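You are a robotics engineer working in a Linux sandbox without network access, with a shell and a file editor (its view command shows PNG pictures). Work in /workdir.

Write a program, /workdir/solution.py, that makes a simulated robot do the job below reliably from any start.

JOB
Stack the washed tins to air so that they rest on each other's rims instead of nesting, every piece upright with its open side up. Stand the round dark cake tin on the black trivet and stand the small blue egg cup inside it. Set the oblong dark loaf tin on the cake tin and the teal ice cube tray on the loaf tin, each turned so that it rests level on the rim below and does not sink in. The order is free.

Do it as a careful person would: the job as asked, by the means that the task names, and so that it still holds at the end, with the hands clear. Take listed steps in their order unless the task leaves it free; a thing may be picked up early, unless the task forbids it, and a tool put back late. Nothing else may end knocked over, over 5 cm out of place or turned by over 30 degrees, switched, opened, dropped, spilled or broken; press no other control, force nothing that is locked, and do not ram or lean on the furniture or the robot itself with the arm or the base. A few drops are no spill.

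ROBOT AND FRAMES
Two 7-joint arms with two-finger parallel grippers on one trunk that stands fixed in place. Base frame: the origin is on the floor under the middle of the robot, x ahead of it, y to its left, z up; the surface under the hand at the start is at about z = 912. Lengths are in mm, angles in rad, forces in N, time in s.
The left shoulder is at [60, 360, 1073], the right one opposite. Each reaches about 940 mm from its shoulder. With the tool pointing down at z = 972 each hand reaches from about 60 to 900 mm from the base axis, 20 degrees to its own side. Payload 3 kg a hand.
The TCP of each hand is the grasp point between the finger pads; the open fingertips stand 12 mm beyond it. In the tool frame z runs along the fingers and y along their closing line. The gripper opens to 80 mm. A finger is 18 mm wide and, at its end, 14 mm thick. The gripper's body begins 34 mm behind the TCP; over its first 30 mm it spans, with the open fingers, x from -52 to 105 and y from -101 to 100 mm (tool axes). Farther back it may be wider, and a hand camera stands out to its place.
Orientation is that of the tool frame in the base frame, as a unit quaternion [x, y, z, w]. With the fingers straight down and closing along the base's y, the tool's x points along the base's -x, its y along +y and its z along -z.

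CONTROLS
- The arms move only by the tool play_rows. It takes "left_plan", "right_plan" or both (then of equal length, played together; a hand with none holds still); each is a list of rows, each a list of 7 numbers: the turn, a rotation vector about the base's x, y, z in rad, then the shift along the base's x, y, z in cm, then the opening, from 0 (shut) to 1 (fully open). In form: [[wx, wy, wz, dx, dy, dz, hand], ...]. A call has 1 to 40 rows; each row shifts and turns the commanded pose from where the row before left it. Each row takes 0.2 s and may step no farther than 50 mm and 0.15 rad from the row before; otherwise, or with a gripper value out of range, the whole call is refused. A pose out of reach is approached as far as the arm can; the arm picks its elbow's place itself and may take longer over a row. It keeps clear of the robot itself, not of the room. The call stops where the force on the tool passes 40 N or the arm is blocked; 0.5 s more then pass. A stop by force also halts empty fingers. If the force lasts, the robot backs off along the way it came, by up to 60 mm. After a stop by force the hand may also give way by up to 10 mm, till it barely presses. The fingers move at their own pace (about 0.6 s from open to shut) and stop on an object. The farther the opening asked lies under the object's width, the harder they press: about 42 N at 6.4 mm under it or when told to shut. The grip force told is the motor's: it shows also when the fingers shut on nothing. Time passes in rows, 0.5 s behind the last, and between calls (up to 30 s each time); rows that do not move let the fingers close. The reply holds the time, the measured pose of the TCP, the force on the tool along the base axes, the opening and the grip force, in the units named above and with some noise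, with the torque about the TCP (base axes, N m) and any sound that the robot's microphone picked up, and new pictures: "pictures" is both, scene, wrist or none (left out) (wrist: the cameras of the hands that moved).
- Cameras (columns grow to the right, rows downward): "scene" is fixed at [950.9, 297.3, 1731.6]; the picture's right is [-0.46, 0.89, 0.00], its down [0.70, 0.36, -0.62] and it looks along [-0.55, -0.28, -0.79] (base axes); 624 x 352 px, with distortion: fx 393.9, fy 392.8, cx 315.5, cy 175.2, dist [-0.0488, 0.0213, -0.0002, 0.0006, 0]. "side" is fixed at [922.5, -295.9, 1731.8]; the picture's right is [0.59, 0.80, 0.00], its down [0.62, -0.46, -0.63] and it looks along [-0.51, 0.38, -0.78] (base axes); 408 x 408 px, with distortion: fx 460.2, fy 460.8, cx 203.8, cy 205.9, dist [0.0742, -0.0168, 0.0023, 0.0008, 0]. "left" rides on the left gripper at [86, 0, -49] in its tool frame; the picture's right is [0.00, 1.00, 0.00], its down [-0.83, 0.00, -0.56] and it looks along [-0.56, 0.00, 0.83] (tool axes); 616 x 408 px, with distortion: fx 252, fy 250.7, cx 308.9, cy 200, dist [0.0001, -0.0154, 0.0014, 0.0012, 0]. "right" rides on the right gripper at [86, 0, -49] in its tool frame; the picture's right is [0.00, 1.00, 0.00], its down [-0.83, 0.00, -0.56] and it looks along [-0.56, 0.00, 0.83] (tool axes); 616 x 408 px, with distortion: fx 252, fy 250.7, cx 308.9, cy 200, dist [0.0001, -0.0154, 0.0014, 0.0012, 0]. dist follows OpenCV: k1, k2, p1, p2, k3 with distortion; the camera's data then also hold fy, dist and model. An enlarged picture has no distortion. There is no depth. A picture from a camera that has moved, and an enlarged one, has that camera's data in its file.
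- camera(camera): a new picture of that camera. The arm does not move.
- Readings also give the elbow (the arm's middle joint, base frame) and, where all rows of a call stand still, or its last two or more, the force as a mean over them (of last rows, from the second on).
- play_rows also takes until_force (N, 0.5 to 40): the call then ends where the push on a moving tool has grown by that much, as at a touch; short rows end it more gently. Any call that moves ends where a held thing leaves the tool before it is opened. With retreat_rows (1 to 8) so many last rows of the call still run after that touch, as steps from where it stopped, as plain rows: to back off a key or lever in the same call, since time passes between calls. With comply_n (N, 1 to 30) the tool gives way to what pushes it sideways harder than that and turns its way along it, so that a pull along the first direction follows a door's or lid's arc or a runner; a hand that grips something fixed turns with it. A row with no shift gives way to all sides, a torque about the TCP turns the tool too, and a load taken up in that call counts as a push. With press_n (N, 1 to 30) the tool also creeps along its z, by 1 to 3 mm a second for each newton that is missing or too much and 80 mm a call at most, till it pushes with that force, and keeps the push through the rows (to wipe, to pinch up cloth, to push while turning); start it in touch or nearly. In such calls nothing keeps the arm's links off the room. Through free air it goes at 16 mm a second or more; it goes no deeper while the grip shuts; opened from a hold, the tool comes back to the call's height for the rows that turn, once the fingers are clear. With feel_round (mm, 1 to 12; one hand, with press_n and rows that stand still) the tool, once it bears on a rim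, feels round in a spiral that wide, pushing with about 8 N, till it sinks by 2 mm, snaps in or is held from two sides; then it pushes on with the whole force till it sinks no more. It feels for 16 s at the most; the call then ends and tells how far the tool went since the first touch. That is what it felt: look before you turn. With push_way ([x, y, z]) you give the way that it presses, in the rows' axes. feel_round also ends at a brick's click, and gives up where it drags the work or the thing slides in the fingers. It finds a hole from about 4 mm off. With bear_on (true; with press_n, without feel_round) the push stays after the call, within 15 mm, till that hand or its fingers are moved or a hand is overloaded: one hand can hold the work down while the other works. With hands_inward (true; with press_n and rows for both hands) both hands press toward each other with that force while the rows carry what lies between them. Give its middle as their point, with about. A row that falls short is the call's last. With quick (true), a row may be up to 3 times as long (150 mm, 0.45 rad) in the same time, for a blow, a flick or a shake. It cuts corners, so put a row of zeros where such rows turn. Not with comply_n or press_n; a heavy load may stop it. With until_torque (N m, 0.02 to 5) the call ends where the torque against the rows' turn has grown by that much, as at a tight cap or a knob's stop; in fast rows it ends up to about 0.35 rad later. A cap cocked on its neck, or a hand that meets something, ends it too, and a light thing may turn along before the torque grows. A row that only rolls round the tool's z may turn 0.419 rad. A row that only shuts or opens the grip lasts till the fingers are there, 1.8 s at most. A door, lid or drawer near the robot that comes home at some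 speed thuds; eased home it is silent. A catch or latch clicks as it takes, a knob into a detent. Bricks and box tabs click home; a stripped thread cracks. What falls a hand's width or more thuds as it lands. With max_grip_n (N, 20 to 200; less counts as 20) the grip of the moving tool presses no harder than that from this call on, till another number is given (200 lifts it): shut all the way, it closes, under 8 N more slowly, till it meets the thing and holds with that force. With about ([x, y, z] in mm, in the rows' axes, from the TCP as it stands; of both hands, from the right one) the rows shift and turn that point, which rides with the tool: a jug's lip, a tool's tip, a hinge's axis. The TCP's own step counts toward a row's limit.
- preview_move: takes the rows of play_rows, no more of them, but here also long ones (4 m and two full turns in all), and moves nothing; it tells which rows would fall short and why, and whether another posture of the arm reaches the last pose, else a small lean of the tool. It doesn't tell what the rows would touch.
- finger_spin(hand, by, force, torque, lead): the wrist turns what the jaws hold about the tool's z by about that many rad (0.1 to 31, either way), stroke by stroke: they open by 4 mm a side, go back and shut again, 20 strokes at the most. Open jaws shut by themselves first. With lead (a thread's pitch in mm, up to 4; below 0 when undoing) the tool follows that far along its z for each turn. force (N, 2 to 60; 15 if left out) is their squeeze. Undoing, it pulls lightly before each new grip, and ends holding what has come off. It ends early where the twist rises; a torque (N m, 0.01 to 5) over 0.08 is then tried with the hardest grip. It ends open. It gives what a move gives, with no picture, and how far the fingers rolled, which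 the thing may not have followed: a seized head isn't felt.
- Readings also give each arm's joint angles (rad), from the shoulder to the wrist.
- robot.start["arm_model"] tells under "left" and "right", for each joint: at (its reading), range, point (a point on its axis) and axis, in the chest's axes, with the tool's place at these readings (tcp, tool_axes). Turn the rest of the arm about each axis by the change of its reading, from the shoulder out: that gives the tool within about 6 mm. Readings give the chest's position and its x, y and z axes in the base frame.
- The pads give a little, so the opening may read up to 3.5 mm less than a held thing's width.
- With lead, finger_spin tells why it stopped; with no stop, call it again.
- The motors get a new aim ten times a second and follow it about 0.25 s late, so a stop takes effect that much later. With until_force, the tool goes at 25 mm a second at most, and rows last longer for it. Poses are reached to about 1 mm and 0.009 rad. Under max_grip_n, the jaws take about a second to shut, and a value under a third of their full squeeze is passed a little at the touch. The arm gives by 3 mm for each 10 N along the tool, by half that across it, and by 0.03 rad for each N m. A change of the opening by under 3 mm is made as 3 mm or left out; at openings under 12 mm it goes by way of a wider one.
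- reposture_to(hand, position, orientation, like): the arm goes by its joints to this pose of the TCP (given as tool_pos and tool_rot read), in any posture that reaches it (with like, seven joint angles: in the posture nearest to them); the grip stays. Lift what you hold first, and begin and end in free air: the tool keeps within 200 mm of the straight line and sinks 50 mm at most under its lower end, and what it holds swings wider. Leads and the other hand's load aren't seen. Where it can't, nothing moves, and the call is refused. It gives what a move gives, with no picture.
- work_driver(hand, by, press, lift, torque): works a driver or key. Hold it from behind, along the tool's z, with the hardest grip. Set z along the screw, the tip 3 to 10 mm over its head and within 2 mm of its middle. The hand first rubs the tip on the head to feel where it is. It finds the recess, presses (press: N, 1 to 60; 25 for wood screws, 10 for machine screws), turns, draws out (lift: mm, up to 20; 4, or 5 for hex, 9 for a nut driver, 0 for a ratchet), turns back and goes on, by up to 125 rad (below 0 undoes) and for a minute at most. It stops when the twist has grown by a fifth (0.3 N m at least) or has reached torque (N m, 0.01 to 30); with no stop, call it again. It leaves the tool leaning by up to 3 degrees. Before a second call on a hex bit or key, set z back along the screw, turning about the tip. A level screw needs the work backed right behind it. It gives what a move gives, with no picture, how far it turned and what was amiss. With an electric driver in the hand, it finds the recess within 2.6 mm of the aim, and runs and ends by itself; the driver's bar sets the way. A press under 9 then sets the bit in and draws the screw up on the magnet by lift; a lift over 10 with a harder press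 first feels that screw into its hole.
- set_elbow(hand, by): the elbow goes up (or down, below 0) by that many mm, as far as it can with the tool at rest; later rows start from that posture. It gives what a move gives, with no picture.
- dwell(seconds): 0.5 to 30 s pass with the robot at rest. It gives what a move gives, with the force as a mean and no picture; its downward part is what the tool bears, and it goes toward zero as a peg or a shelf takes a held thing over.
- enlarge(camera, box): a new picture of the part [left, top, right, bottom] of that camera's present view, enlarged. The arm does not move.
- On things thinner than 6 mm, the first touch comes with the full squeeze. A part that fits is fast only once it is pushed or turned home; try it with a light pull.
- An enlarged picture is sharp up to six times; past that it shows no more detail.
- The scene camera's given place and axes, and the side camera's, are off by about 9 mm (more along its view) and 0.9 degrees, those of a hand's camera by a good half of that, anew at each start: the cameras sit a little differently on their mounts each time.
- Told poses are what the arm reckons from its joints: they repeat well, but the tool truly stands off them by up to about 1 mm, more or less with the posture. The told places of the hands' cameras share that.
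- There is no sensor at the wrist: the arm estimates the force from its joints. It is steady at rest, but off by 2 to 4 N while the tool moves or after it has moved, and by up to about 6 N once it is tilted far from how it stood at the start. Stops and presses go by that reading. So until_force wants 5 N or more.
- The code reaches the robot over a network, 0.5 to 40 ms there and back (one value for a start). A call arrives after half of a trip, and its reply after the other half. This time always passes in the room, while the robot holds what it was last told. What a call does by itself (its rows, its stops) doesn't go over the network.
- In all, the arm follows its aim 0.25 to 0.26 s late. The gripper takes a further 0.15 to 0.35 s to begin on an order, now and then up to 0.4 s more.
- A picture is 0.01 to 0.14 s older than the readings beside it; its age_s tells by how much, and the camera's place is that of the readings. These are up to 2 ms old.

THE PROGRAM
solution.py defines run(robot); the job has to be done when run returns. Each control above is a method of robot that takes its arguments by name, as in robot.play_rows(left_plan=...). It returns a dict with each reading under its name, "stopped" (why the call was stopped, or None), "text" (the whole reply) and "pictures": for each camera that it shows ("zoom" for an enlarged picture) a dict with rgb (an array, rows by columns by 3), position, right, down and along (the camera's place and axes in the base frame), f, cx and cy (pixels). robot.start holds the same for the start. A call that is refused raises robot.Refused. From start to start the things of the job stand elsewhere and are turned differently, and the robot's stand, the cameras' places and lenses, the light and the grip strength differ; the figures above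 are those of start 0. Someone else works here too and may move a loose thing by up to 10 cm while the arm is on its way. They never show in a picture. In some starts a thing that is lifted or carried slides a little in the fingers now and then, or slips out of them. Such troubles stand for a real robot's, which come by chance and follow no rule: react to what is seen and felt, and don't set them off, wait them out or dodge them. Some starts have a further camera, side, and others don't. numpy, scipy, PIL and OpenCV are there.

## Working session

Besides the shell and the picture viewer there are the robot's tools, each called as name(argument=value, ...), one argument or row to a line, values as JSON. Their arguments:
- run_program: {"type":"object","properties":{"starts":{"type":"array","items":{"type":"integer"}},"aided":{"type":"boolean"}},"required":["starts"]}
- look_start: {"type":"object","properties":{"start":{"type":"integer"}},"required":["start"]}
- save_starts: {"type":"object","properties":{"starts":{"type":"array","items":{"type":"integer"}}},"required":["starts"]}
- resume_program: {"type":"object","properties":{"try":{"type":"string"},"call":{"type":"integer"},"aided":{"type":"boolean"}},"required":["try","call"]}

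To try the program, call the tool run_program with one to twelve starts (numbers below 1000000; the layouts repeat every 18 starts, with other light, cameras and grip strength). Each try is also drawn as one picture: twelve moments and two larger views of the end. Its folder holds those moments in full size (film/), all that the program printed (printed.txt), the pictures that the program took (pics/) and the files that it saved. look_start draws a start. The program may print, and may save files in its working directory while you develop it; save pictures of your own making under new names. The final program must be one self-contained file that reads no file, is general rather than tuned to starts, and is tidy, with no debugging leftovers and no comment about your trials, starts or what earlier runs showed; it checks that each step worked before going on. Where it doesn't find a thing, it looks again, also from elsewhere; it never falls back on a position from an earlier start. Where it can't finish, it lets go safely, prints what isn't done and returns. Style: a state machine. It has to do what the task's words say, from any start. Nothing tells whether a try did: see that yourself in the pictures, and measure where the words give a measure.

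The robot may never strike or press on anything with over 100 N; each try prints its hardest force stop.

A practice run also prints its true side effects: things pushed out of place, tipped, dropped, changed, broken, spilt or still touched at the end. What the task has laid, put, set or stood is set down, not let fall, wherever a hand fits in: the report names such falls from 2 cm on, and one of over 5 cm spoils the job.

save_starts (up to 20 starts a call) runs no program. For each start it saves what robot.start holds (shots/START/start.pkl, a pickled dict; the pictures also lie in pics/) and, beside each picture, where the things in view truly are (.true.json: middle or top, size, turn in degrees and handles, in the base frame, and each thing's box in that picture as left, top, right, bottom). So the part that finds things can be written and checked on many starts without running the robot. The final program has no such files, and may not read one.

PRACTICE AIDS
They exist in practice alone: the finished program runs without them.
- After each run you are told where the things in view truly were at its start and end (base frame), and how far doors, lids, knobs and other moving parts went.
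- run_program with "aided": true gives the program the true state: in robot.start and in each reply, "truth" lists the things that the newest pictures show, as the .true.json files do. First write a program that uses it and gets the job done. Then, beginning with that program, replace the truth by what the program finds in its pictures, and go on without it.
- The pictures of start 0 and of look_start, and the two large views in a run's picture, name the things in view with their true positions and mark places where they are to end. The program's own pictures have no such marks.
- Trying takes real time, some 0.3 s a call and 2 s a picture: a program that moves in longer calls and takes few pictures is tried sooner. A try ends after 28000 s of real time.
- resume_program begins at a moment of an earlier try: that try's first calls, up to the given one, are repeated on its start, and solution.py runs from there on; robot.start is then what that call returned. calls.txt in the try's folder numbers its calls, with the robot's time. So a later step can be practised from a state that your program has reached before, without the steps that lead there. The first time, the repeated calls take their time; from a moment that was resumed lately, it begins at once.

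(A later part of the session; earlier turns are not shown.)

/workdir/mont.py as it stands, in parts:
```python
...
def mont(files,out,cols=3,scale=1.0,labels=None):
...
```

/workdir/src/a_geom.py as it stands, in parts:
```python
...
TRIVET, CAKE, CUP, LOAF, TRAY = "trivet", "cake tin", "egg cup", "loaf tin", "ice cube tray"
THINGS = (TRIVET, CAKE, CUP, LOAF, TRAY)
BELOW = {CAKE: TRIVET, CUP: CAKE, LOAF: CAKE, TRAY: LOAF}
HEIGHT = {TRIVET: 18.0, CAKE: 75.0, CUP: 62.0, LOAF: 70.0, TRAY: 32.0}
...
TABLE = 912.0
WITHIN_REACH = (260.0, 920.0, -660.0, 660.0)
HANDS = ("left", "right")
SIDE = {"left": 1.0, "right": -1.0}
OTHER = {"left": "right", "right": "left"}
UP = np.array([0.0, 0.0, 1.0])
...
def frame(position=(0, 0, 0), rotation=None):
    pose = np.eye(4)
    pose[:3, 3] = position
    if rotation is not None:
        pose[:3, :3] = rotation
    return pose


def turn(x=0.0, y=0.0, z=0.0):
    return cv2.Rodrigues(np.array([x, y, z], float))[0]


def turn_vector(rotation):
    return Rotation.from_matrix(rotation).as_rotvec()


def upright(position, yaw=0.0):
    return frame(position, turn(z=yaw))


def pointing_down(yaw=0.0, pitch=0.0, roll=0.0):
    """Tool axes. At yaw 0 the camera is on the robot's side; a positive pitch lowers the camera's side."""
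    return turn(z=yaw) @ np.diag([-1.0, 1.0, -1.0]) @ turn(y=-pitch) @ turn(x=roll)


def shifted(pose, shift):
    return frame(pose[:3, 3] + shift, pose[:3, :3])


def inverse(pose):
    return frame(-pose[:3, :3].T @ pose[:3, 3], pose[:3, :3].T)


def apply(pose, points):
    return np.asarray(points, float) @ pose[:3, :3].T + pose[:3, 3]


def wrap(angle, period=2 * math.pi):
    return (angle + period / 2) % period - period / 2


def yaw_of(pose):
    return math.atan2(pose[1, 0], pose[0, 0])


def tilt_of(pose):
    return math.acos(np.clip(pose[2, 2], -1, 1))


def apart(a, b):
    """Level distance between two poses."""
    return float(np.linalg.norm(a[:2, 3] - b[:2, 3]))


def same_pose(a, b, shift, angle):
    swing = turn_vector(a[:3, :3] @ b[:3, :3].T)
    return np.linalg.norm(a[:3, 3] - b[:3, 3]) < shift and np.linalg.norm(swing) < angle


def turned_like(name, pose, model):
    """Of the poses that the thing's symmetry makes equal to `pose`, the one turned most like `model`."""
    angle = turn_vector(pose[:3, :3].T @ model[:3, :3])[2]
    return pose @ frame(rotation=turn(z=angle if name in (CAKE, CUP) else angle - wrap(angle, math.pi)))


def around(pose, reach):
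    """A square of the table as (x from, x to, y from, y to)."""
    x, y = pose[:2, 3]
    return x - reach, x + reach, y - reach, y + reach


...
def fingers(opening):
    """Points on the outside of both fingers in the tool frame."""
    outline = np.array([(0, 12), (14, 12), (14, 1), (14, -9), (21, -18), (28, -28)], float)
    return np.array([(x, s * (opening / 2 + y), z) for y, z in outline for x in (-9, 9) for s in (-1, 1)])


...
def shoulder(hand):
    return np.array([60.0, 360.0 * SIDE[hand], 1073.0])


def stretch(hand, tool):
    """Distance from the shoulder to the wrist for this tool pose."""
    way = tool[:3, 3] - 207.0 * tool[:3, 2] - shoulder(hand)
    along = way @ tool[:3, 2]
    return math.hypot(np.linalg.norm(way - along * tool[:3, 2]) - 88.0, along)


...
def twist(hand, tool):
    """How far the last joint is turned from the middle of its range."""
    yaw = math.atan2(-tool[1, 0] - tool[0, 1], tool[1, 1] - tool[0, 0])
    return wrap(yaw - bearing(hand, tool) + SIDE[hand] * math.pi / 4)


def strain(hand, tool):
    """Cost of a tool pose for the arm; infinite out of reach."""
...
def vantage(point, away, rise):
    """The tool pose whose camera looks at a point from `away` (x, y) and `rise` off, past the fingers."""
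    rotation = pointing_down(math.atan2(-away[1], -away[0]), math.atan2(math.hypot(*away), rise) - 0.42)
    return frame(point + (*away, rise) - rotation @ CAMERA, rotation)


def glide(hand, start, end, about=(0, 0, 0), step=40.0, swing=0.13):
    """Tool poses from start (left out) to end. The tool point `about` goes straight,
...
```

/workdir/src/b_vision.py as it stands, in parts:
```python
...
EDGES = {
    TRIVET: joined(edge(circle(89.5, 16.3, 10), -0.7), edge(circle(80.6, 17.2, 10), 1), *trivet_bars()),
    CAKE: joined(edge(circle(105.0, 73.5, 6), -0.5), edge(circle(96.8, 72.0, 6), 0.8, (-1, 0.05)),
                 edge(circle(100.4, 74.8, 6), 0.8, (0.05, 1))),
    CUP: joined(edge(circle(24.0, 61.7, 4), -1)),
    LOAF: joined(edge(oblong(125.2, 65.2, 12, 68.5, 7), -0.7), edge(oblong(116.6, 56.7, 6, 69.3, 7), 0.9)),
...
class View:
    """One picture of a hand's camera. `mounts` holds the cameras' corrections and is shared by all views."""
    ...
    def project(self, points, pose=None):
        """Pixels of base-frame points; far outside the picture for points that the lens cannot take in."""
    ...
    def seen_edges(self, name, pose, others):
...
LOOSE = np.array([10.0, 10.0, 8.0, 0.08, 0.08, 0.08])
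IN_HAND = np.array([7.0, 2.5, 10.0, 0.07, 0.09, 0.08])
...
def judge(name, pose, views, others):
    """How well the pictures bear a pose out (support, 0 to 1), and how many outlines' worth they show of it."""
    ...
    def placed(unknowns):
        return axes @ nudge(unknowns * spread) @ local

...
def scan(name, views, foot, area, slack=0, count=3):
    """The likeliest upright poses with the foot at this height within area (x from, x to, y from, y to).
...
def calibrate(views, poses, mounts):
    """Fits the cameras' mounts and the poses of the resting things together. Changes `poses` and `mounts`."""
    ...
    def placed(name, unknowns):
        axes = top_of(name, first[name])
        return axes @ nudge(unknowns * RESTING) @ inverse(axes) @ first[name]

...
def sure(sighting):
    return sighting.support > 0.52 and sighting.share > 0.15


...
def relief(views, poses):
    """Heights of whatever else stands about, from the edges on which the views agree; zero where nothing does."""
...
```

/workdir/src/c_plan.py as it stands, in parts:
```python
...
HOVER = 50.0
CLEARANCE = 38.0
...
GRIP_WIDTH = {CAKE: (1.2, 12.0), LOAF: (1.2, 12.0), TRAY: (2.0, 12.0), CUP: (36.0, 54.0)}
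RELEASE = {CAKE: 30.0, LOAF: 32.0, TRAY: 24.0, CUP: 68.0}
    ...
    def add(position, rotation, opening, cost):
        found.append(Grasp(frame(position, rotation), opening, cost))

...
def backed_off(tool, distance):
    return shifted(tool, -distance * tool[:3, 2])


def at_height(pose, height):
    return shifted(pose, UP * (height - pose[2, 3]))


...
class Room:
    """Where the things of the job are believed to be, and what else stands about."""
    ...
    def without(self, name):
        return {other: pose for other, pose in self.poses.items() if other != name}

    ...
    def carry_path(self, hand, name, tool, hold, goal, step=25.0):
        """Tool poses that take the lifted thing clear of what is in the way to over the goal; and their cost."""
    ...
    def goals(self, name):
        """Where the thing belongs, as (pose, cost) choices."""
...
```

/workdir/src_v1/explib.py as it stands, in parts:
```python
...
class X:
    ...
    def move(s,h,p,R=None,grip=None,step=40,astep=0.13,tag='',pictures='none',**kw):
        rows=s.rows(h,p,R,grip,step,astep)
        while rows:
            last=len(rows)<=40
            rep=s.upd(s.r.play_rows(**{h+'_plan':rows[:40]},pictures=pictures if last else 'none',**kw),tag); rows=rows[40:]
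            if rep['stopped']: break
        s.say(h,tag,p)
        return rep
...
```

```bash
cd /workdir && cat > src/d_arms.py <<'E'


# ---------------------------------------------------------------- the arms

class Arms:
    """Moves the hands along lists of tool poses, takes their pictures and keeps the newest readings."""

    def __init__(self, robot):
        self.robot = robot
        self.readings = dict(robot.start)
        self.opening = {hand: 80.0 for hand in HANDS}
        self.mounts = {}

    def note(self, reply):
        self.readings.update(reply)
        return reply

    def tool(self, hand):
        rotation = Rotation.from_quat(self.readings[hand + "_tool_rot"]).as_matrix()
        return frame(self.readings[hand + "_tool_pos"], rotation)

    def width(self, hand):
        return float(self.readings[hand + "_gripper_width"])

    def rows(self, hand, path, count):
        rows, before = [], self.tool(hand)
        for pose in path + path[-1:] * (count - len(path)):
            swing = turn_vector(pose[:3, :3] @ before[:3, :3].T)
            shift = (pose[:3, 3] - before[:3, 3]) / 10
            rows.append([*map(float, swing), *map(float, shift), self.opening[hand] / 80.0])
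            before = pose
        return rows

    def follow(self, paths, **options):
        """Plays a path for one hand or both. Returns whether they arrived."""
        count = max(map(len, paths.values()))
        plans = {hand + "_plan": self.rows(hand, path, count) for hand, path in paths.items()}
        for first in range(0, count, 40):
            part = {key: rows[first:first + 40] for key, rows in plans.items()}
            if self.note(self.robot.play_rows(pictures="none", **part, **options))["stopped"]:
                break
        return all(same_pose(self.tool(hand), path[-1], 4.0, 0.05) for hand, path in paths.items())

    def route(self, hand, *poses, step=40.0):
        path = [self.tool(hand)]
        for pose in poses:
            path += glide(hand, path[-1], pose, step=step)
        return path[1:]

    def go(self, hand, *poses, step=40.0, **options):
        return self.follow({hand: self.route(hand, *poses, step=step)}, **options)

    def grip(self, hand, opening):
        self.opening[hand] = opening
        self.follow({hand: [self.tool(hand)] * 2})

    def look(self, *hands):
        views = []
        for hand in hands:
            picture = self.note(self.robot.camera(camera=hand))["pictures"][hand]
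            tools, widths = ({side: read(side) for side in HANDS} for read in (self.tool, self.width))
            views.append(View(hand, picture, self.mounts, tools, widths))
        return views
E
cat > src/e_job.py <<'E'


# ---------------------------------------------------------------- the job

State = Enum("State", "SURVEY CHOOSE APPROACH GRASP LIFT CARRY ALIGN SET_DOWN RELEASE INSPECT SEARCH PUT_BACK "
                      "GIVE_UP END")

ORDER = (CAKE, CUP, LOAF, TRAY)
TRAVEL_HEIGHT = 1170.0
MAX_TRIES = 7
MAX_SEATINGS = 4
# Places from which the left hand looks over the table (x, y, z, yaw, pitch); the right hand mirrors them.
SURVEYS = (((470, 220, 1240, 0.0, -0.3), (540, 330, 1200, -1.2, 0.0), (600, 200, 1190, 0.9, -0.25),
            (540, 260, 1290, -0.15, 0.35)),
           ((420, 400, 1280, -0.3, -0.1), (640, 450, 1220, -1.6, -0.1), (660, 190, 1230, 0.0, -0.2)),
           ((450, 190, 1330, 0.5, -0.2), (560, 520, 1260, -0.7, -0.2), (420, 250, 1210, 1.2, 0.1)))


class Job:
    """The state machine. Each state is the method of its name and returns the next state."""

    def __init__(self, robot):
        self.robot = robot
        self.arms = Arms(robot)
        self.room = Room()
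        self.surveys = list(SURVEYS)
        self.placed = set()
        self.tries = Counter()
        self.shunned = []
        self.name = None      # the thing in work
        self.plan = None
        self.origin = None    # where it was taken from
        self.hold = None      # its pose in the tool frame while it is held
        self.seatings = 0

    def run(self):
        state = State.SURVEY
        while state is not State.END:
            try:
                state = getattr(self, state.name.lower())()
            except self.robot.Refused as refusal:
                print("A move was refused:", refusal)
                state = State.END if state is State.GIVE_UP else State.GIVE_UP
        for name in ORDER:
            print(f"{name}: {'in place' if name in self.placed else 'NOT in place'}")

    # ------------------------------------------------------------ helpers

    @property
    def hand(self):
        return self.plan.hand

    @property
    def goal(self):
        """The planned goal, moved along with the thing that it rests on."""
        return self.room.poses[BELOW[self.name]] @ self.plan.goal

    def rise(self, hand):
        """Takes an empty hand straight out of the things and up."""
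        tool = self.arms.tool(hand)
        if tool[2, 3] < TRAVEL_HEIGHT - 5:
            out = backed_off(tool, HOVER)
            self.arms.go(hand, out, at_height(out, max(out[2, 3], TRAVEL_HEIGHT)), step=25)

    def watch(self, hand, pose, make_room=False):
        """Aims an idle hand's camera at the thing in work at `pose`, from that hand's side.
        With make_room the hand moves only if that takes it farther from the other one."""
        point = apply(pose, UP * HEIGHT[self.name])
        place = np.array([np.clip(point[0] - 130, 430, 600), SIDE[hand] * max(SIDE[hand] * point[1] + 360, 150)])
        posts = [vantage(point, place - point[:2], rise) for rise in (330, 300, 270)]
        post = min(posts, key=lambda tool: strain(hand, tool))
        if not make_room or SIDE[hand] * (post[1, 3] - self.arms.tool(hand)[1, 3]) > 0:
            if not same_pose(post, self.arms.tool(hand), 25, 0.1):
                self.arms.go(hand, post)

    def watchers(self):
        """The cameras that can judge the thing with the fingers round it: a tin is too close to the hand's own."""
        return (OTHER[self.hand],) if self.name in (CAKE, LOAF) else HANDS

    def sight(self, name, views, reach=130.0):
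        """Looks for a resting thing where it was, and round about."""
        known = self.room.poses[name]
        found = locate(name, views, self.room.without(name), known[2, 3], around(known, reach), [known])
        return found._replace(pose=turned_like(name, found.pose, known))

    def refresh(self, name, views):
        """Updates a resting thing's pose. Returns False if it is plainly gone."""
        found = self.sight(name, views)
        if sure(found):
            self.room.poses[name] = found.pose
            return True
        return judge(name, self.room.poses[name], views, self.room.without(name)).share < 0.3

    def still_there(self, views):
        known = self.room.poses[self.name]
        found = self.sight(self.name, views)
        if sure(found):
            return same_pose(found.pose, known, 7.0, 0.06)
        return judge(self.name, known, views, self.room.without(self.name)).share < 0.3

    def holding(self):
        least, most = GRIP_WIDTH[self.name]
        return least < self.arms.width(self.hand) < most

    def gauge(self, views):
        """Measures how the thing sits in the hand, since it may have turned or slid."""
        tool = self.arms.tool(self.hand)
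        found = roam(self.name, tool @ self.hold, views, self.room.without(self.name), IN_HAND, tool)
        if sure(found):
            self.hold = inverse(tool) @ turned_like(self.name, found.pose, tool @ self.hold)
        self.room.poses[self.name] = tool @ self.hold
        return sure(found)

    def seated(self, pose):
        """Whether the thing in work would rest level in its place at this pose."""
        seat = frame(self.room.seat(self.name))
        across = self.name != TRAY or abs(math.cos(yaw_of(pose) - yaw_of(self.room.poses[LOAF]))) < 0.5
        return (across and apart(pose, seat) < {CAKE: 12.0, CUP: 60.0, LOAF: 9.0, TRAY: 15.0}[self.name]
                and abs(pose[2, 3] - seat[2, 3]) < 6.0 and tilt_of(pose) < (0.14 if self.name == CUP else 0.06))

    def lower(self, pose):
        """Lowers the held thing to `pose`, and a little farther, till it touches."""
        there = pose @ inverse(self.hold)
        self.arms.go(self.hand, shifted(there, -UP * 8), step=5, until_force=6)

    def let_go(self):
        self.arms.grip(self.hand, RELEASE[self.name])
        self.hold = None
        self.rise(self.hand)

    def shun(self):
        self.shunned.append((self.hand, self.origin @ self.plan.grasp.tool))

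    # ------------------------------------------------------------ states

    def survey(self):
        """Looks over the table, finds the things that are not stacked yet and learns the cameras' mounts."""
        if not self.surveys:
            return State.GIVE_UP
        views = []
        for x, y, z, yaw, pitch in self.surveys.pop(0):
            poses = {hand: frame((x, y * SIDE[hand], z), pointing_down(yaw * SIDE[hand], pitch)) for hand in HANDS}
            self.arms.follow({hand: self.arms.route(hand, pose) for hand, pose in poses.items()})
            views += self.arms.look(*HANDS)
        poses = self.room.poses
        wanted = [name for name in THINGS if name not in self.placed and (name != TRIVET or not self.placed)]
        if not self.arms.mounts:
            poses.update({name: pose for name in wanted for pose in scan(name, views, TABLE, WITHIN_REACH, 3, 1)})
            calibrate(views, poses, self.arms.mounts)
        missing = []
        for name in wanted:
            others = self.room.without(name)
            if name in poses and name != CUP and judge(name, poses[name], views, others).support > 0.6:
                continue
            found = locate(name, views, others, TABLE, WITHIN_REACH)
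            if sure(found):
                poses[name] = found.pose
            else:
                missing.append(name)
        if missing:
            print("Not found yet:", ", ".join(missing))
            return State.SURVEY
        if not self.placed:
            calibrate(views, poses, self.arms.mounts)
            self.room.relief = relief(views, poses)
        return State.CHOOSE

    def choose(self):
        """Takes the next thing in work and plans its move."""
        self.name = next((name for name in ORDER if name not in self.placed), None)
        if self.name is None:
            return State.END
        self.tries[self.name] += 1
        plan = self.room.plan(self.name, self.room.goals(self.name), self.shunned)
        if plan is None or self.tries[self.name] > MAX_TRIES:
            print(f"Found no way to move the {self.name}.")
            return State.GIVE_UP
        self.plan = plan._replace(goal=inverse(self.room.poses[BELOW[self.name]]) @ plan.goal)
        self.origin, self.seatings = self.room.poses[self.name], 0
        return State.APPROACH

    def approach(self):
        """Brings the open fingers just over the thing and makes sure that it is still there."""
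        hover = backed_off(self.origin @ self.plan.grasp.tool, HOVER)
        self.watch(OTHER[self.hand], self.origin, make_room=True)
        self.arms.opening[self.hand] = self.plan.grasp.opening
        above = at_height(hover, max(hover[2, 3], TRAVEL_HEIGHT))
        if not (self.arms.go(self.hand, above) and self.arms.go(self.hand, hover, step=10, until_force=10)):
            self.shun()
            return State.SEARCH
        self.watch(OTHER[self.hand], self.origin)
        return State.GRASP if self.still_there(self.arms.look(*HANDS)) else State.SEARCH

    def grasp(self):
        arrived = self.arms.go(self.hand, self.origin @ self.plan.grasp.tool, step=5, until_force=8)
        if not self.still_there(self.arms.look(*self.watchers())):
            return State.SEARCH
        if arrived:
            self.arms.grip(self.hand, 0.0)
            if self.holding():
                self.hold = inverse(self.arms.tool(self.hand)) @ self.origin
                return State.LIFT
            self.arms.grip(self.hand, self.plan.grasp.opening)
        self.shun()
        return State.SEARCH

    def lift(self):
        arrived = self.arms.go(self.hand, shifted(self.arms.tool(self.hand), UP * CLEARANCE), step=15)
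        if not self.holding():
            return State.SEARCH
        self.gauge(self.arms.look(*self.watchers()))
        return State.CARRY if arrived else State.PUT_BACK

    def carry(self):
        watcher = OTHER[self.hand]
        self.watch(watcher, self.goal, make_room=True)
        path, _ = self.room.carry_path(self.hand, self.name, self.arms.tool(self.hand), self.hold, self.goal)
        arrived = bool(path) and self.arms.follow({self.hand: path})
        self.room.poses[self.name] = self.arms.tool(self.hand) @ self.hold
        if not self.holding():
            return State.SEARCH
        return State.ALIGN if arrived else State.PUT_BACK

    def align(self):
        """Measures the held thing and the one under it, and brings them in line."""
        self.seatings += 1
        self.watch(OTHER[self.hand], self.goal)
        views = self.arms.look(*HANDS)
        self.gauge([view for view in views if view.hand in self.watchers()])
        if not self.holding():
            return State.SEARCH
        if self.seatings > MAX_SEATINGS or not self.refresh(BELOW[self.name], views):
            return State.PUT_BACK
        height = max(self.room.poses[self.name][2, 3], self.goal[2, 3] + 15)
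        arrived = self.arms.go(self.hand, at_height(self.goal, height) @ inverse(self.hold), step=15)
        return State.SET_DOWN if arrived else State.PUT_BACK

    def set_down(self):
        self.lower(self.goal)
        if not self.holding():
            return State.SEARCH
        self.gauge(self.arms.look(*self.watchers()))
        if self.seated(self.room.poses[self.name]):
            return State.RELEASE
        self.arms.go(self.hand, shifted(self.arms.tool(self.hand), UP * 25), step=15)
        return State.ALIGN

    def release(self):
        self.let_go()
        self.watch(self.hand, self.goal)
        return State.INSPECT

    def inspect(self):
        """With the hands clear, checks that the thing rests as it should."""
        views = self.arms.look(*HANDS)
        known = self.room.poses[self.name]
        found = roam(self.name, known, views, self.room.without(self.name), LOOSE)
        if not sure(found):
            return State.SEARCH
        self.room.poses[self.name] = turned_like(self.name, found.pose, known)
        if self.seated(found.pose):
            self.placed.add(self.name)
            self.room.poses[self.name] = upright((*found.pose[:2, 3], self.goal[2, 3]), yaw_of(known))
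            self.refresh(self.name, views)
        return State.CHOOSE

    def search(self):
        """Finds the thing again after it was moved, missed or lost."""
        last = self.room.poses[self.name]
        if self.hold is not None:
            print(f"The {self.name} slipped out of the fingers.")
            self.hold = None
        self.rise(self.hand)
        self.arms.opening[self.hand] = 80.0
        self.watch(OTHER[self.hand], at_height(last, TABLE), make_room=True)
        point, others = at_height(last, TABLE + 40)[:3, 3], self.room.without(self.name)
        home = (shoulder(self.hand) - point)[:2]
        views = self.arms.look(OTHER[self.hand])
        for angle in (0.0, 0.9, -0.9):
            way = turn(z=angle)[:2, :2] @ home / np.linalg.norm(home)
            post = min((vantage(point, way * distance, 330) for distance in (60, 140, 220, 300)),
                       key=lambda tool: strain(self.hand, tool))
            if strain(self.hand, post) == math.inf:
                continue
            self.arms.go(self.hand, post)
            views += self.arms.look(self.hand)
            found = max((locate(self.name, views, others, foot, around(last, 220))
                         for foot in (TABLE, self.goal[2, 3])), key=evidence)
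            if sure(found):
                self.room.poses[self.name] = found.pose
                return State.CHOOSE
        return State.SURVEY

    def put_back(self):
        """Returns the held thing to where it was taken from."""
        self.shun()
        path, _ = self.room.carry_path(self.hand, self.name, self.arms.tool(self.hand), self.hold, self.origin)
        self.watch(OTHER[self.hand], self.origin, make_room=True)
        if path:
            self.arms.follow({self.hand: path})
        self.lower(at_height(self.arms.tool(self.hand) @ self.hold, TABLE))
        self.room.poses[self.name] = self.arms.tool(self.hand) @ self.hold
        self.let_go()
        return State.SEARCH

    def give_up(self):
        """Sets down what is still held and takes the hands clear."""
        if self.hold is not None:
            self.lower(at_height(self.arms.tool(self.hand) @ self.hold, TABLE))
            self.let_go()
        for hand in HANDS:
            self.rise(hand)
        return State.END


def run(robot):
    Job(robot).run()
E
cat > src/hooks.py <<'E'


import builtins, pickle, time
_L = dict(out=None, log=[], tag='', truth={}, job=None)
def print(*a):
    builtins.print(*a, file=_L['out'], flush=True)
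def _err(n, p):
    t = _L['truth'].get(n)
    if t is None or p is None: return 'no truth'
    c = apply(p, [0, 0, HEIGHT[n] / 2]) - np.array(t['centre'])
    a = 0 if n in (CAKE, CUP) else math.degrees(wrap(yaw_of(p) - math.radians(t['yaw']), math.pi))
    return 'err %s yaw %.1f tilt %.1f/%s' % (np.round(c, 1).tolist(), a, math.degrees(tilt_of(p)), t['tilt'])
_look = Arms.look
def look(self, *hands):
    views = []
    for h in hands:
        v = _look(self, h)[0]; views.append(v); J = _L['job']
        tr = {t['name']: t for t in self.readings.get('truth', [])}
        for n, t in tr.items():
            o = _L['truth'].get(n)
            if o and 'centre' in t and 'centre' in o and (n != J.name or J.hold is None) and np.linalg.norm(np.array(t['centre']) - o['centre']) > 4:
                print('     !! MOVED', n, o['centre'], '->', t['centre'], 'yaw', o.get('yaw'), t.get('yaw'), 'tilt', t.get('tilt'), '(in work: %s)' % J.name)
        _L['truth'].update(tr)
        pic = dict(self.readings['pictures'][h]); pic['rgb'] = cv2.imencode('.png', np.asarray(pic['rgb']))[1]
        _L['log'].append(dict(tag=_L['tag'], name=J.name, cam=h, pic=pic, truth=dict(_L['truth']), tools=v.tools, widths=v.openings, clock=self.readings['clock'],
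                              poses=dict(J.room.poses), hold=J.hold, hand=J.plan and J.plan.hand, mounts=dict(self.mounts), step=_L['step']))
    return views
Arms.look = look
_follow = Arms.follow
def follow(self, paths, **o):
    ok = _follow(self, paths, **o); st = self.readings['stopped']
    snd = [l for l in self.readings['text'].split('\n') if 'sound' in l.lower() or 'heard' in l.lower()]
    if not ok or st or snd:
        print('     move', {h: np.round(self.tool(h)[:3, 3] - p[-1][:3, 3], 1).tolist() for h, p in paths.items()}, 'ok' if ok else 'SHORT', (st or '')[:100], snd or '')
    return ok
Arms.follow = follow
def _spy(fn, label):
    def spied(name, *a, **k):
        s = fn(name, *a, **k)
        print('     %s %s sup %.2f share %.2f %s' % (label, name, s.support, s.share, _err(name, s.pose))); return s
    return spied
locate = _spy(locate, 'locate')
_roam = roam
def roam(name, *a, **k):
    return _roam(name, *a, **k) if _L['tag'] == 'survey' else _spy(_roam, 'roam')(name, *a, **k)
def _wrap(key):
    fn = getattr(Job, key)
    def state(self):
        _L['tag'] = key; _L['job'] = self; _L['step'] += 1; t = time.process_time()
        print(key.upper(), self.name, '#%d' % _L['step'], 't', self.arms.readings['clock'])
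        nxt = fn(self)
        if key == 'survey':
            for n, p in self.room.poses.items(): print('    ', n, np.round(p[:3, 3]), _err(n, p))
            _L['relief'] = self.room.relief
        elif key == 'choose' and nxt is State.APPROACH:
            P = self.plan; a, b = self.origin @ P.grasp.tool, self.goal @ P.grasp.tool
            print('    ', self.name, P.hand, 'cost %.1f' % P.cost, 'g', np.round(P.grasp.tool[:3, 3]), 'gc %.1f' % P.grasp.cost, 'at', np.round(a[:3, 3]), 'to', np.round(b[:3, 3]), 'twist %.2f %.2f' % (twist(P.hand, a), twist(P.hand, b)), 'stretch %d %d' % (stretch(P.hand, a), stretch(P.hand, b)))
        elif self.hold is not None:
            d = self.hold @ self.plan.grasp.tool
            print('     w %.1f' % self.arms.width(self.hand), 'slide', np.round(d[:3, 3], 1).tolist(), np.round(np.degrees(turn_vector(d[:3, :3])), 1).tolist(), 'F', self.arms.readings[self.hand + '_wrist_force'])
        if time.process_time() - t > 5: print('     cpu %.0f' % (time.process_time() - t))
        return nxt
    setattr(Job, key, state)
for _s in State:
    if _s is not State.END: _wrap(_s.name.lower())
def run(robot):
    _L.update(out=open('out.txt', 'w'), log=[], truth={}, step=0)
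    try:
        Job(robot).run()
    finally:
        pickle.dump(dict(log=_L['log'], relief=_L.get('relief')), open('log.pkl', 'wb'))
E
cat > build.sh <<'E'
#!/bin/bash
cd /workdir; cat src/a_geom.py src/b_vision.py src/c_plan.py src/d_arms.py src/e_job.py $([ "$1" = dev ] && echo src/hooks.py) > solution.py && python3 -c "import solution" && wc -l solution.py
E
chmod +x build.sh; ./build.sh dev; df -h /workdir | tail -1; du -sh runs
```

```text
1251 solution.py
/dev/vda        252G  2.1G   80G   3% /
636M	runs
```

run_program(
  starts=[0,5],
  aided=true,
)

```text
start 0: the program ran to its end; ended at 193 s after 106 calls; force stops 0; side effects: none; picture: runs/005_start0/film.png
truly, at the start (base frame, mm): cake tin middle [455.0, 100.0, 949.0], turned -91.0 degrees; trivet middle [690.0, 100.0, 921.0], turned -90.0 degrees; egg cup middle [514.0, -315.0, 943.0], turned -93.0 degrees; loaf tin middle [550.0, 320.0, 947.0], turned 0.0 degrees; ice cube tray middle [513.0, -97.0, 928.0], turned -178.0 degrees; tea towel middle [568.0, 600.0, 915.0], its own corners [[443.0, 442.0, 913.0], [448.0, 443.0, 915.0], [447.0, 450.0, 916.0], [448.0, 454.0, 918.0]], 26% lying open; saucepan lid middle [903.0, -66.0, 1027.0], turned -130.0 degrees; saucepan middle [850.0, -130.0, 961.0], turned -130.0 degrees
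truly, at the end (base frame, mm): cake tin middle [688.0, 98.0, 967.0], turned -18.0 degrees; trivet middle [690.0, 100.0, 921.0], turned -90.0 degrees; egg cup middle [652.0, 79.0, 965.0], turned -62.0 degrees; loaf tin middle [688.0, 96.0, 1040.0], turned -60.0 degrees; ice cube tray middle [691.0, 97.0, 1091.0], turned -136.0 degrees
truly, parts that move: top left unit drawer slides from 0 (shut) to 600 (open) mm: 0 at the start, 0 to 0 on the way, 0 at the end; dial turns from 0 (shut) to 355 (open) degrees: 0 at the start, 0 to 0 on the way, 0 at the end

start 5: the program ran to its end; ended at 87 s after 47 calls; force stops 0; side effects: none; picture: runs/005_start5/film.png
truly, at the start (base frame, mm): cake tin middle [530.0, 0.0, 949.0], turned 0.0 degrees; trivet middle [740.0, 0.0, 921.0], turned -90.0 degrees; egg cup middle [780.0, -466.0, 943.0], turned 20.0 degrees; loaf tin middle [600.0, 220.0, 947.0], turned 0.0 degrees; ice cube tray middle [534.0, -200.0, 928.0], turned 12.0 degrees
truly, at the end (base frame, mm): cake tin middle [740.0, -1.0, 967.0], turned -19.0 degrees; trivet middle [740.0, 0.0, 921.0], turned -90.0 degrees; egg cup middle [803.0, -417.0, 943.0], turned 13.0 degrees; loaf tin middle [600.0, 220.0, 947.0], turned 0.0 degrees; ice cube tray middle [534.0, -200.0, 928.0], turned 12.0 degrees; flask cup middle [1050.0, -370.0, 1144.0], turned -90.0 degrees; saucepan lid middle [953.0, -166.0, 1027.0], turned -130.0 degrees; vacuum flask middle [1050.0, -370.0, 1038.0], turned -90.0 degrees; lid middle [1046.0, -624.0, 1113.0], turned -98.0 degrees
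truly, parts that move: dial turns from 0 (shut) to 355 (open) degrees: 0 at the start, 0 to 0 on the way, 0 at the end
```

```bash
cd /workdir; cat runs/005_start5/out.txt | cut -c1-200; echo; cat runs/005_start0/out.txt | cut -c1-200
```

```text
SURVEY None #1 t 0.0
     locate egg cup sup 0.71 share 4.05 err [-0.5, 0.6, -0.3] yaw 0.0 tilt 0.0/0
     trivet [740.   1. 912.] err [-0.0, 0.7, -0.5] yaw -0.0 tilt 0.2/0
     cake tin [530.   1. 911.] err [0.1, 1.0, -0.2] yaw 0.0 tilt 0.2/0
     egg cup [ 780. -465.  912.] err [-0.4, 0.7, -0.4] yaw 0.0 tilt 0.0/0
     loaf tin [600. 221. 912.] err [-0.3, 1.3, -0.0] yaw 0.0 tilt 0.2/0
     ice cube tray [ 534. -200.  911.] err [0.0, 0.1, -0.9] yaw -0.2 tilt 0.1/0
     cpu 15
CHOOSE None #2 t 12.3
     cake tin right cost 0.6 g [ -0. -96.  52.] gc 0.0 at [523. -95. 963.] to [708. -91. 982.] twist -1.38 -1.51 stretch 455 624
APPROACH cake tin #3 t 12.3
     locate cake tin sup 0.70 share 1.11 err [-0.3, 0.2, -0.4] yaw 0.0 tilt 0.1/0
GRASP cake tin #4 t 38.7
     locate cake tin sup 0.72 share 0.63 err [-0.9, 1.3, -0.4] yaw 0.0 tilt 0.2/0
     w 3.0 slide [-0.1, 0.5, -0.5] [-0.1, 0.2, 0.1] F [0.1, -1.5, 1.0]
LIFT cake tin #5 t 43.5
     roam cake tin sup 0.70 share 0.65 err [-0.2, 1.1, -2.8] yaw 0.0 tilt 0.5/1
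     w 3.0 slide [-6.5, 1.0, 3.2] [-0.7, -0.0, 0.1] F [-0.4, -0.5, -6.2]
CARRY cake tin #6 t 44.6
     w 3.0 slide [-6.5, 1.0, 3.2] [-0.7, -0.0, 0.1] F [-1.0, -1.1, -4.7]
ALIGN cake tin #7 t 49.4
     roam cake tin sup 0.78 share 0.60 err [-1.4, 2.0, 0.1] yaw 0.0 tilt 0.2/1
     locate trivet sup 0.64 share 0.21 err [-1.1, 1.7, -0.4] yaw 0.1 tilt 0.2/0
     w 3.0 slide [-5.1, 1.9, -0.5] [-0.2, 0.1, 0.1] F [-0.8, 0.6, -4.0]
SET_DOWN cake tin #8 t 50.6
     move {'right': [-0.7, -0.3, 7.4]} SHORT stopped in row 10 (right hand): the force on the tool changed by as much as was asked; the commanded 
     roam cake tin sup 0.79 share 0.60 err [-0.2, 1.6, -2.1] yaw 0.0 tilt 0.8/0
     w 3.0 slide [-5.7, 1.0, 1.3] [-0.4, -0.1, 0.1] F [0.0, 0.8, -1.7]
RELEASE cake tin #9 t 53.2
INSPECT cake tin #10 t 60.8
     roam cake tin sup 0.82 share 1.99 err [-0.9, 1.7, -0.8] yaw 0.0 tilt 0.4/0
     locate cake tin sup 0.81 share 2.00 err [-1.1, 1.4, -0.5] yaw 0.0 tilt 0.1/0
CHOOSE cake tin #11 t 60.8
     egg cup right cost 3.1 g [ 0.  0. 47.] gc -0.0 at [ 780. -465.  959.] to [706. -18. 980.] twist 1.45 -0.75 stretch 645 652
APPROACH egg cup #12 t 60.8
     !! MOVED egg cup [780.0, -466.0, 943.0] -> [803.0, -417.0, 943.0] yaw 20.0 13.0 tilt 0 (in work: egg cup)
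     locate egg cup sup 0.69 share 1.22 err [-0.9, -0.3, -0.4] yaw 0.0 tilt 0.0/0
SEARCH egg cup #13 t 73.5
     locate egg cup sup 0.59 share 2.00 err [-0.5, 0.3, 0.1] yaw 0.0 tilt 0.0/0
     locate egg cup sup 0.54 share 2.00 err [194.5, -191.9, 20.8] yaw 0.0 tilt 0.0/0
CHOOSE egg cup #14 t 80.1
     egg cup right cost 8.0 g [ 0.  0. 47.] gc -0.0 at [ 802. -417.  959.] to [706. -18. 980.] twist 0.34 -0.75 stretch 663 652
APPROACH egg cup #15 t 80.1
     move {'right': [-4.8, -1.0, 2.4]} SHORT  
SEARCH egg cup #16 t 83.8
     locate egg cup sup 0.58 share 2.00 err [-0.6, 0.2, -0.2] yaw 0.0 tilt 0.0/0
     locate egg cup sup 0.59 share 2.00 err [219.5, -202.7, 21.1] yaw 0.0 tilt 0.0/0
CHOOSE egg cup #17 t 86.5
Found no way to move the egg cup.
GIVE_UP egg cup #18 t 86.5
cake tin: in place
egg cup: NOT in place
loaf tin: NOT in place
ice cube tray: NOT in place

SURVEY None #1 t 0.0
     locate egg cup sup 0.82 share 3.73 err [1.8, -0.3, 0.5] yaw 0.0 tilt 0.0/0
     trivet [690.  99. 913.] err [-0.2, -1.1, 1.0] yaw 0.1 tilt 0.2/0
     cake tin [455.  99. 912.] err [0.4, -1.0, 0.8] yaw 0.0 tilt 0.0/0
     egg cup [ 516. -315.  913.] err [1.9, -0.2, 0.6] yaw 0.0 tilt 0.0/0
     loaf tin [550. 319. 912.] err [0.2, -1.3, -0.1] yaw 0.0 tilt 0.0/0
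     ice cube tray [513. -98. 912.] err [0.5, -1.1, 0.4] yaw -0.1 tilt 0.1/0
     cpu 14
CHOOSE None #2 t 12.4
     cake tin left cost 83.9 g [ 0. 96. 52.] gc 0.0 at [453. 195. 964.] to [663. 191. 983.] twist 1.21 1.34 stretch 352 550
     cpu 79
APPROACH cake tin #3 t 12.4
     locate cake tin sup 0.71 share 1.20 err [1.5, 0.3, -0.2] yaw 0.0 tilt 0.0/0
GRASP cake tin #4 t 53.7
     locate cake tin sup 0.75 share 0.65 err [1.7, -0.3, 0.6] yaw 0.0 tilt 0.0/0
     w 4.1 slide [0.2, -0.1, -0.0] [-0.1, -0.1, 0.5] F [0.9, 0.7, 2.6]
LIFT cake tin #5 t 58.2
     roam cake tin sup 0.66 share 0.64 err [-3.0, -4.7, 9.0] yaw 0.0 tilt 3.2/1
     w 4.1 slide [4.9, -5.5, -10.9] [-1.9, 1.9, 0.5] F [3.3, -0.6, -6.1]
CARRY cake tin #6 t 59.3
     w 4.1 slide [4.9, -5.5, -10.9] [-1.9, 1.9, 0.5] F [0.7, 0.9, -4.0]
ALIGN cake tin #7 t 64.8
     roam cake tin sup 0.79 share 0.60 err [-0.0, -0.9, 1.1] yaw 0.0 tilt 2.6/3
     locate trivet sup 0.59 share 0.18 err [-1.6, -1.8, 1.0] yaw 59.8 tilt 0.0/0
     w 4.1 slide [2.7, -1.9, -2.0] [-0.8, -0.1, 0.5] F [2.1, 0.6, -3.8]
SET_DOWN cake tin #8 t 67.8
     move {'left': [-0.3, -0.3, 8.9]} SHORT stopped in row 8 (left hand): the force on the tool changed by as much as was asked; the commanded p 
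     roam cake tin sup 0.82 share 0.50 err [0.9, -0.3, -0.2] yaw 0.0 tilt 1.0/0
     w 4.1 slide [2.8, -2.5, 1.3] [0.2, -0.2, 0.5] F [2.1, 0.9, -0.1]
RELEASE cake tin #9 t 69.9
INSPECT cake tin #10 t 79.1
     roam cake tin sup 0.76 share 1.99 err [0.2, -0.8, 0.5] yaw 0.0 tilt 0.2/0
     locate cake tin sup 0.76 share 1.99 err [0.1, -0.6, 0.7] yaw 0.0 tilt 0.0/0
CHOOSE cake tin #11 t 79.1
     egg cup right cost 2.9 g [ 0.  0. 47.] gc -0.0 at [ 516. -315.  960.] to [655.  79. 981.] twist -1.14 -1.16 stretch 381 661
APPROACH egg cup #12 t 79.1
     locate egg cup sup 0.93 share 1.00 err [2.0, -1.4, 0.2] yaw 0.0 tilt 0.0/0
GRASP egg cup #13 t 95.4
     locate egg cup sup 0.86 share 1.00 err [2.6, -1.2, 0.5] yaw 0.0 tilt 0.0/0
     w 46.2 slide [0.5, -0.7, -0.6] [-0.1, -0.2, -0.3] F [1.2, 0.0, 0.9]
LIFT egg cup #14 t 100.3
     roam egg cup sup 0.82 share 0.76 err [4.0, -2.4, 1.2] yaw 0.0 tilt 4.1/0
     w 46.2 slide [-3.4, -0.9, -1.2] [1.3, 3.6, -0.3] F [1.2, 0.7, -1.6]
CARRY egg cup #15 t 101.4
     w 46.2 slide [-3.4, -0.9, -1.2] [1.3, 3.6, -0.3] F [2.1, 0.3, -0.5]
ALIGN egg cup #16 t 108.9
     roam egg cup sup 0.78 share 0.78 err [4.4, 0.5, 0.8] yaw 0.0 tilt 2.1/4
     locate cake tin sup 0.72 share 1.35 err [-0.9, -1.0, 0.4] yaw 0.0 tilt 0.0/0
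     w 46.2 slide [-3.5, -0.5, -0.7] [0.2, 5.5, -0.3] F [0.9, 1.1, 0.2]
SET_DOWN egg cup #17 t 109.9
     move {'right': [0.4, 0.2, 10.8]} SHORT stopped in row 24 (right hand): the force on the tool changed by as much as was asked; the commanded 
     roam egg cup sup 0.87 share 0.78 err [7.3, 0.3, -0.1] yaw 0.0 tilt 1.8/5
     w 46.2 slide [-6.1, -1.1, 0.3] [-0.3, 3.4, -0.3] F [1.7, 0.4, 1.3]
RELEASE egg cup #18 t 115.1
INSPECT egg cup #19 t 121.6
     roam egg cup sup 0.83 share 2.00 err [2.2, -1.9, 0.1] yaw 0.0 tilt 3.0/0
     locate egg cup sup 0.81 share 2.00 err [0.9, -1.5, 0.0] yaw 0.0 tilt 0.0/0
CHOOSE egg cup #20 t 121.6
     loaf tin left cost 0.4 g [ -0. -52.  48.] gc 0.0 at [550. 267. 960.] to [ 642.   71. 1053.] twist 1.03 0.24 stretch 427 574
APPROACH loaf tin #21 t 121.6
     locate loaf tin sup 0.83 share 0.71 err [1.3, -0.4, -0.1] yaw -0.0 tilt 0.0/0
GRASP loaf tin #22 t 134.1
     locate loaf tin sup 0.42 share 0.56 err [-111.9, -44.8, -0.2] yaw -89.8 tilt 0.0/0
     w 3.0 slide [-0.1, 0.4, -0.5] [0.1, 0.0, -0.4] F [1.1, -0.7, 1.5]
LIFT loaf tin #23 t 138.6
     roam loaf tin sup 0.39 share 0.05 err [-0.4, -3.6, 9.2] yaw 1.9 tilt 3.8/1
     w 3.0 slide [-0.1, 0.4, -0.5] [0.1, 0.0, -0.4] F [0.5, 1.0, -4.5]
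CARRY loaf tin #24 t 139.8
     w 3.0 slide [-0.1, 0.4, -0.5] [0.1, 0.0, -0.4] F [0.3, -1.3, -3.3]
ALIGN loaf tin #25 t 146.5
     roam loaf tin sup 0.56 share 0.33 err [0.3, 0.3, 3.2] yaw 0.1 tilt 1.4/0
     locate cake tin sup 0.70 share 0.56 err [-0.1, -1.0, 0.6] yaw 0.0 tilt 0.0/0
     w 3.0 slide [0.1, 2.5, -3.0] [0.2, 1.4, -0.2] F [1.8, -0.2, -3.8]
SET_DOWN loaf tin #26 t 147.6
     move {'left': [0.1, -0.4, 12.1]} SHORT stopped in row 9 (left hand): the force on the tool changed by as much as was asked; the commanded p 
     roam loaf tin sup 0.60 share 0.34 err [0.7, -0.5, 3.6] yaw -0.5 tilt 0.7/1
     w 3.0 slide [0.0, 3.2, -4.6] [0.5, 1.6, 0.5] F [1.4, -0.2, -2.8]
RELEASE loaf tin #27 t 150.0
INSPECT loaf tin #28 t 155.7
     roam loaf tin sup 0.78 share 2.00 err [-0.4, -1.1, 0.9] yaw -0.1 tilt 0.9/0
     locate loaf tin sup 0.76 share 2.00 err [-0.0, -0.6, 0.8] yaw -0.0 tilt 0.1/0
CHOOSE loaf tin #29 t 155.7
     ice cube tray left cost 2.0 g [ 0.  0. 22.] gc 0.0 at [513. -98. 934.] to [ 688.   95. 1098.] twist -1.53 -1.18 stretch 560 637
APPROACH ice cube tray #30 t 155.7
     locate ice cube tray sup 0.77 share 1.02 err [-1.7, -0.7, -0.8] yaw -0.1 tilt 0.0/0
GRASP ice cube tray #31 t 171.0
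     locate ice cube tray sup 0.72 share 0.59 err [-2.1, -0.7, -0.7] yaw -0.1 tilt 0.1/0
     w 4.8 slide [-0.5, 0.2, 0.3] [-0.1, 0.2, -0.1] F [3.4, 0.8, 2.7]
LIFT ice cube tray #32 t 175.7
     roam ice cube tray sup 0.72 share 0.59 err [-2.3, -0.7, -1.7] yaw -0.2 tilt 0.3/0
     w 4.8 slide [-2.9, -0.2, 1.8] [-0.2, 0.2, 0.1] F [1.9, -0.3, -0.6]
CARRY ice cube tray #33 t 176.8
     w 4.8 slide [-2.9, -0.2, 1.8] [-0.2, 0.2, 0.1] F [3.1, -1.3, -0.4]
ALIGN ice cube tray #34 t 181.7
     roam ice cube tray sup 0.72 share 0.67 err [-1.1, -2.0, -0.8] yaw 0.8 tilt 0.3/0
     locate loaf tin sup 0.53 share 0.46 err [2.0, -0.5, 0.8] yaw 0.0 tilt 0.1/0
     w 4.8 slide [-2.2, 0.1, 1.4] [-0.2, -0.2, -0.6] F [0.7, 0.0, -0.7]
SET_DOWN ice cube tray #35 t 184.9
     move {'left': [0.5, -0.3, 6.4]} SHORT stopped in row 10 (left hand): the force on the tool changed by as much as was asked; the commanded  
     roam ice cube tray sup 0.73 share 0.67 err [-0.7, -2.1, -0.7] yaw 0.4 tilt 0.4/0
     w 4.8 slide [-2.5, 0.2, 1.3] [-0.2, -0.3, -0.5] F [0.3, -0.1, 3.0]
RELEASE ice cube tray #36 t 187.5
INSPECT ice cube tray #37 t 193.4
     roam ice cube tray sup 0.81 share 2.00 err [0.4, -1.3, -1.0] yaw 0.2 tilt 0.3/0
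     locate ice cube tray sup 0.80 share 2.00 err [0.4, -1.2, -0.6] yaw 0.2 tilt 0.0/0
CHOOSE ice cube tray #38 t 193.4
cake tin: in place
egg cup: in place
loaf tin: in place
ice cube tray: in place
```

```bash
cd /workdir && cat > dev.py <<'E'
import pickle,glob,sys,time,math,numpy as np,cv2,mont
np.set_printoptions(suppress=True,linewidth=200)
def load(*files):
    g={}
    exec(''.join(open('src/'+f).read() for f in files),g); return g
G=load('a_geom.py','b_vision.py','c_plan.py'); globals().update({k:v for k,v in G.items() if not k.startswith('__')})
def log(run):
    D=pickle.load(open('runs/%s/log.pkl'%run,'rb'))
    return D['log']
def rgb(e): return cv2.imdecode(e['pic']['rgb'],1)
def tpose(t):
    return upright([t['centre'][0],t['centre'][1],t['centre'][2]-HEIGHT[t['name']]/2],math.radians(t['yaw']))
def mkview(e,mounts=None):
    return View(e['cam'],dict(e['pic'],rgb=rgb(e)),e['mounts'] if mounts is None else mounts,e['tools'],e['widths'])
def err(n,p,t):
    c=apply(p,[0,0,HEIGHT[n]/2])-np.array(t['centre'])
    a=0 if n in('cake tin','egg cup') else math.degrees(wrap(yaw_of(p)-math.radians(t['yaw']),math.pi))
    return np.round(np.r_[c,a,math.degrees(tilt_of(p))-t['tilt']],1)
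def draw(v,rgb,poses,scale=2,gamma=0.7):
    im=cv2.resize(((rgb[...,::-1]/255.)**gamma*255).astype(np.uint8),None,fx=scale,fy=scale,interpolation=cv2.INTER_CUBIC)
    m=cv2.resize(v.free,None,fx=scale,fy=scale)<0.5; im[m]=im[m]*0.8+np.array([0,0,40])
    for n,p in poses.items():
        P=apply(p,EDGES[n][0]); s=v.seen_edges(n,p,{a:b for a,b in poses.items() if a!=n})
        for (u,w),ok in zip((v.project(P)+0.5)*scale-0.5,s):
            if ok and abs(u)<5000 and abs(w)<5000: im[int(round(w)),int(round(u))]=(0,255,255)
    return im
E
cat > show.py <<'E'
# show.py run steps(comma) [cols scale] : pictures of these steps with the true poses drawn
from dev import *
L=log(sys.argv[1]); steps=[int(s) for s in sys.argv[2].split(',')]; ims=[];lab=[]
for e in L:
    if e['step'] in steps:
        P={n:tpose(e['truth'][n]) for n in THINGS if n in e['truth']} or e['poses']
        ims.append(draw(mkview(e),rgb(e),P,1)); lab.append('%d %s %s %s'%(e['step'],e['tag'],e['name'],e['cam']))
mont.mont(ims,'v/m.png',int(sys.argv[3]) if len(sys.argv)>3 else 3,float(sys.argv[4]) if len(sys.argv)>4 else 1.0,lab)
E
python3 show.py 005_start0 3,5,7,16,22,23,25,34 4 0.8
python3 - <<'E'
from dev import *
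ims=[]
for r in ('005_start0','005_start5'):
    h=pickle.load(open('runs/%s/log.pkl'%r,'rb'))['relief']
    im=cv2.applyColorMap(np.uint8(np.clip((h-912)/220*255,0,255)),cv2.COLORMAP_TURBO); im[h<900]=0
    for n,t in log(r)[7]['truth'].items():
        c=t.get('centre') or t.get('top')
        if c: cv2.putText(im,n[:5],(int((c[1]+660)/4),int((c[0]-250)/4)),0,0.25,(255,255,255))
    ims.append(im)
mont.mont(ims,'v/r.png',2,2)
E
```

```text
(no output)
```

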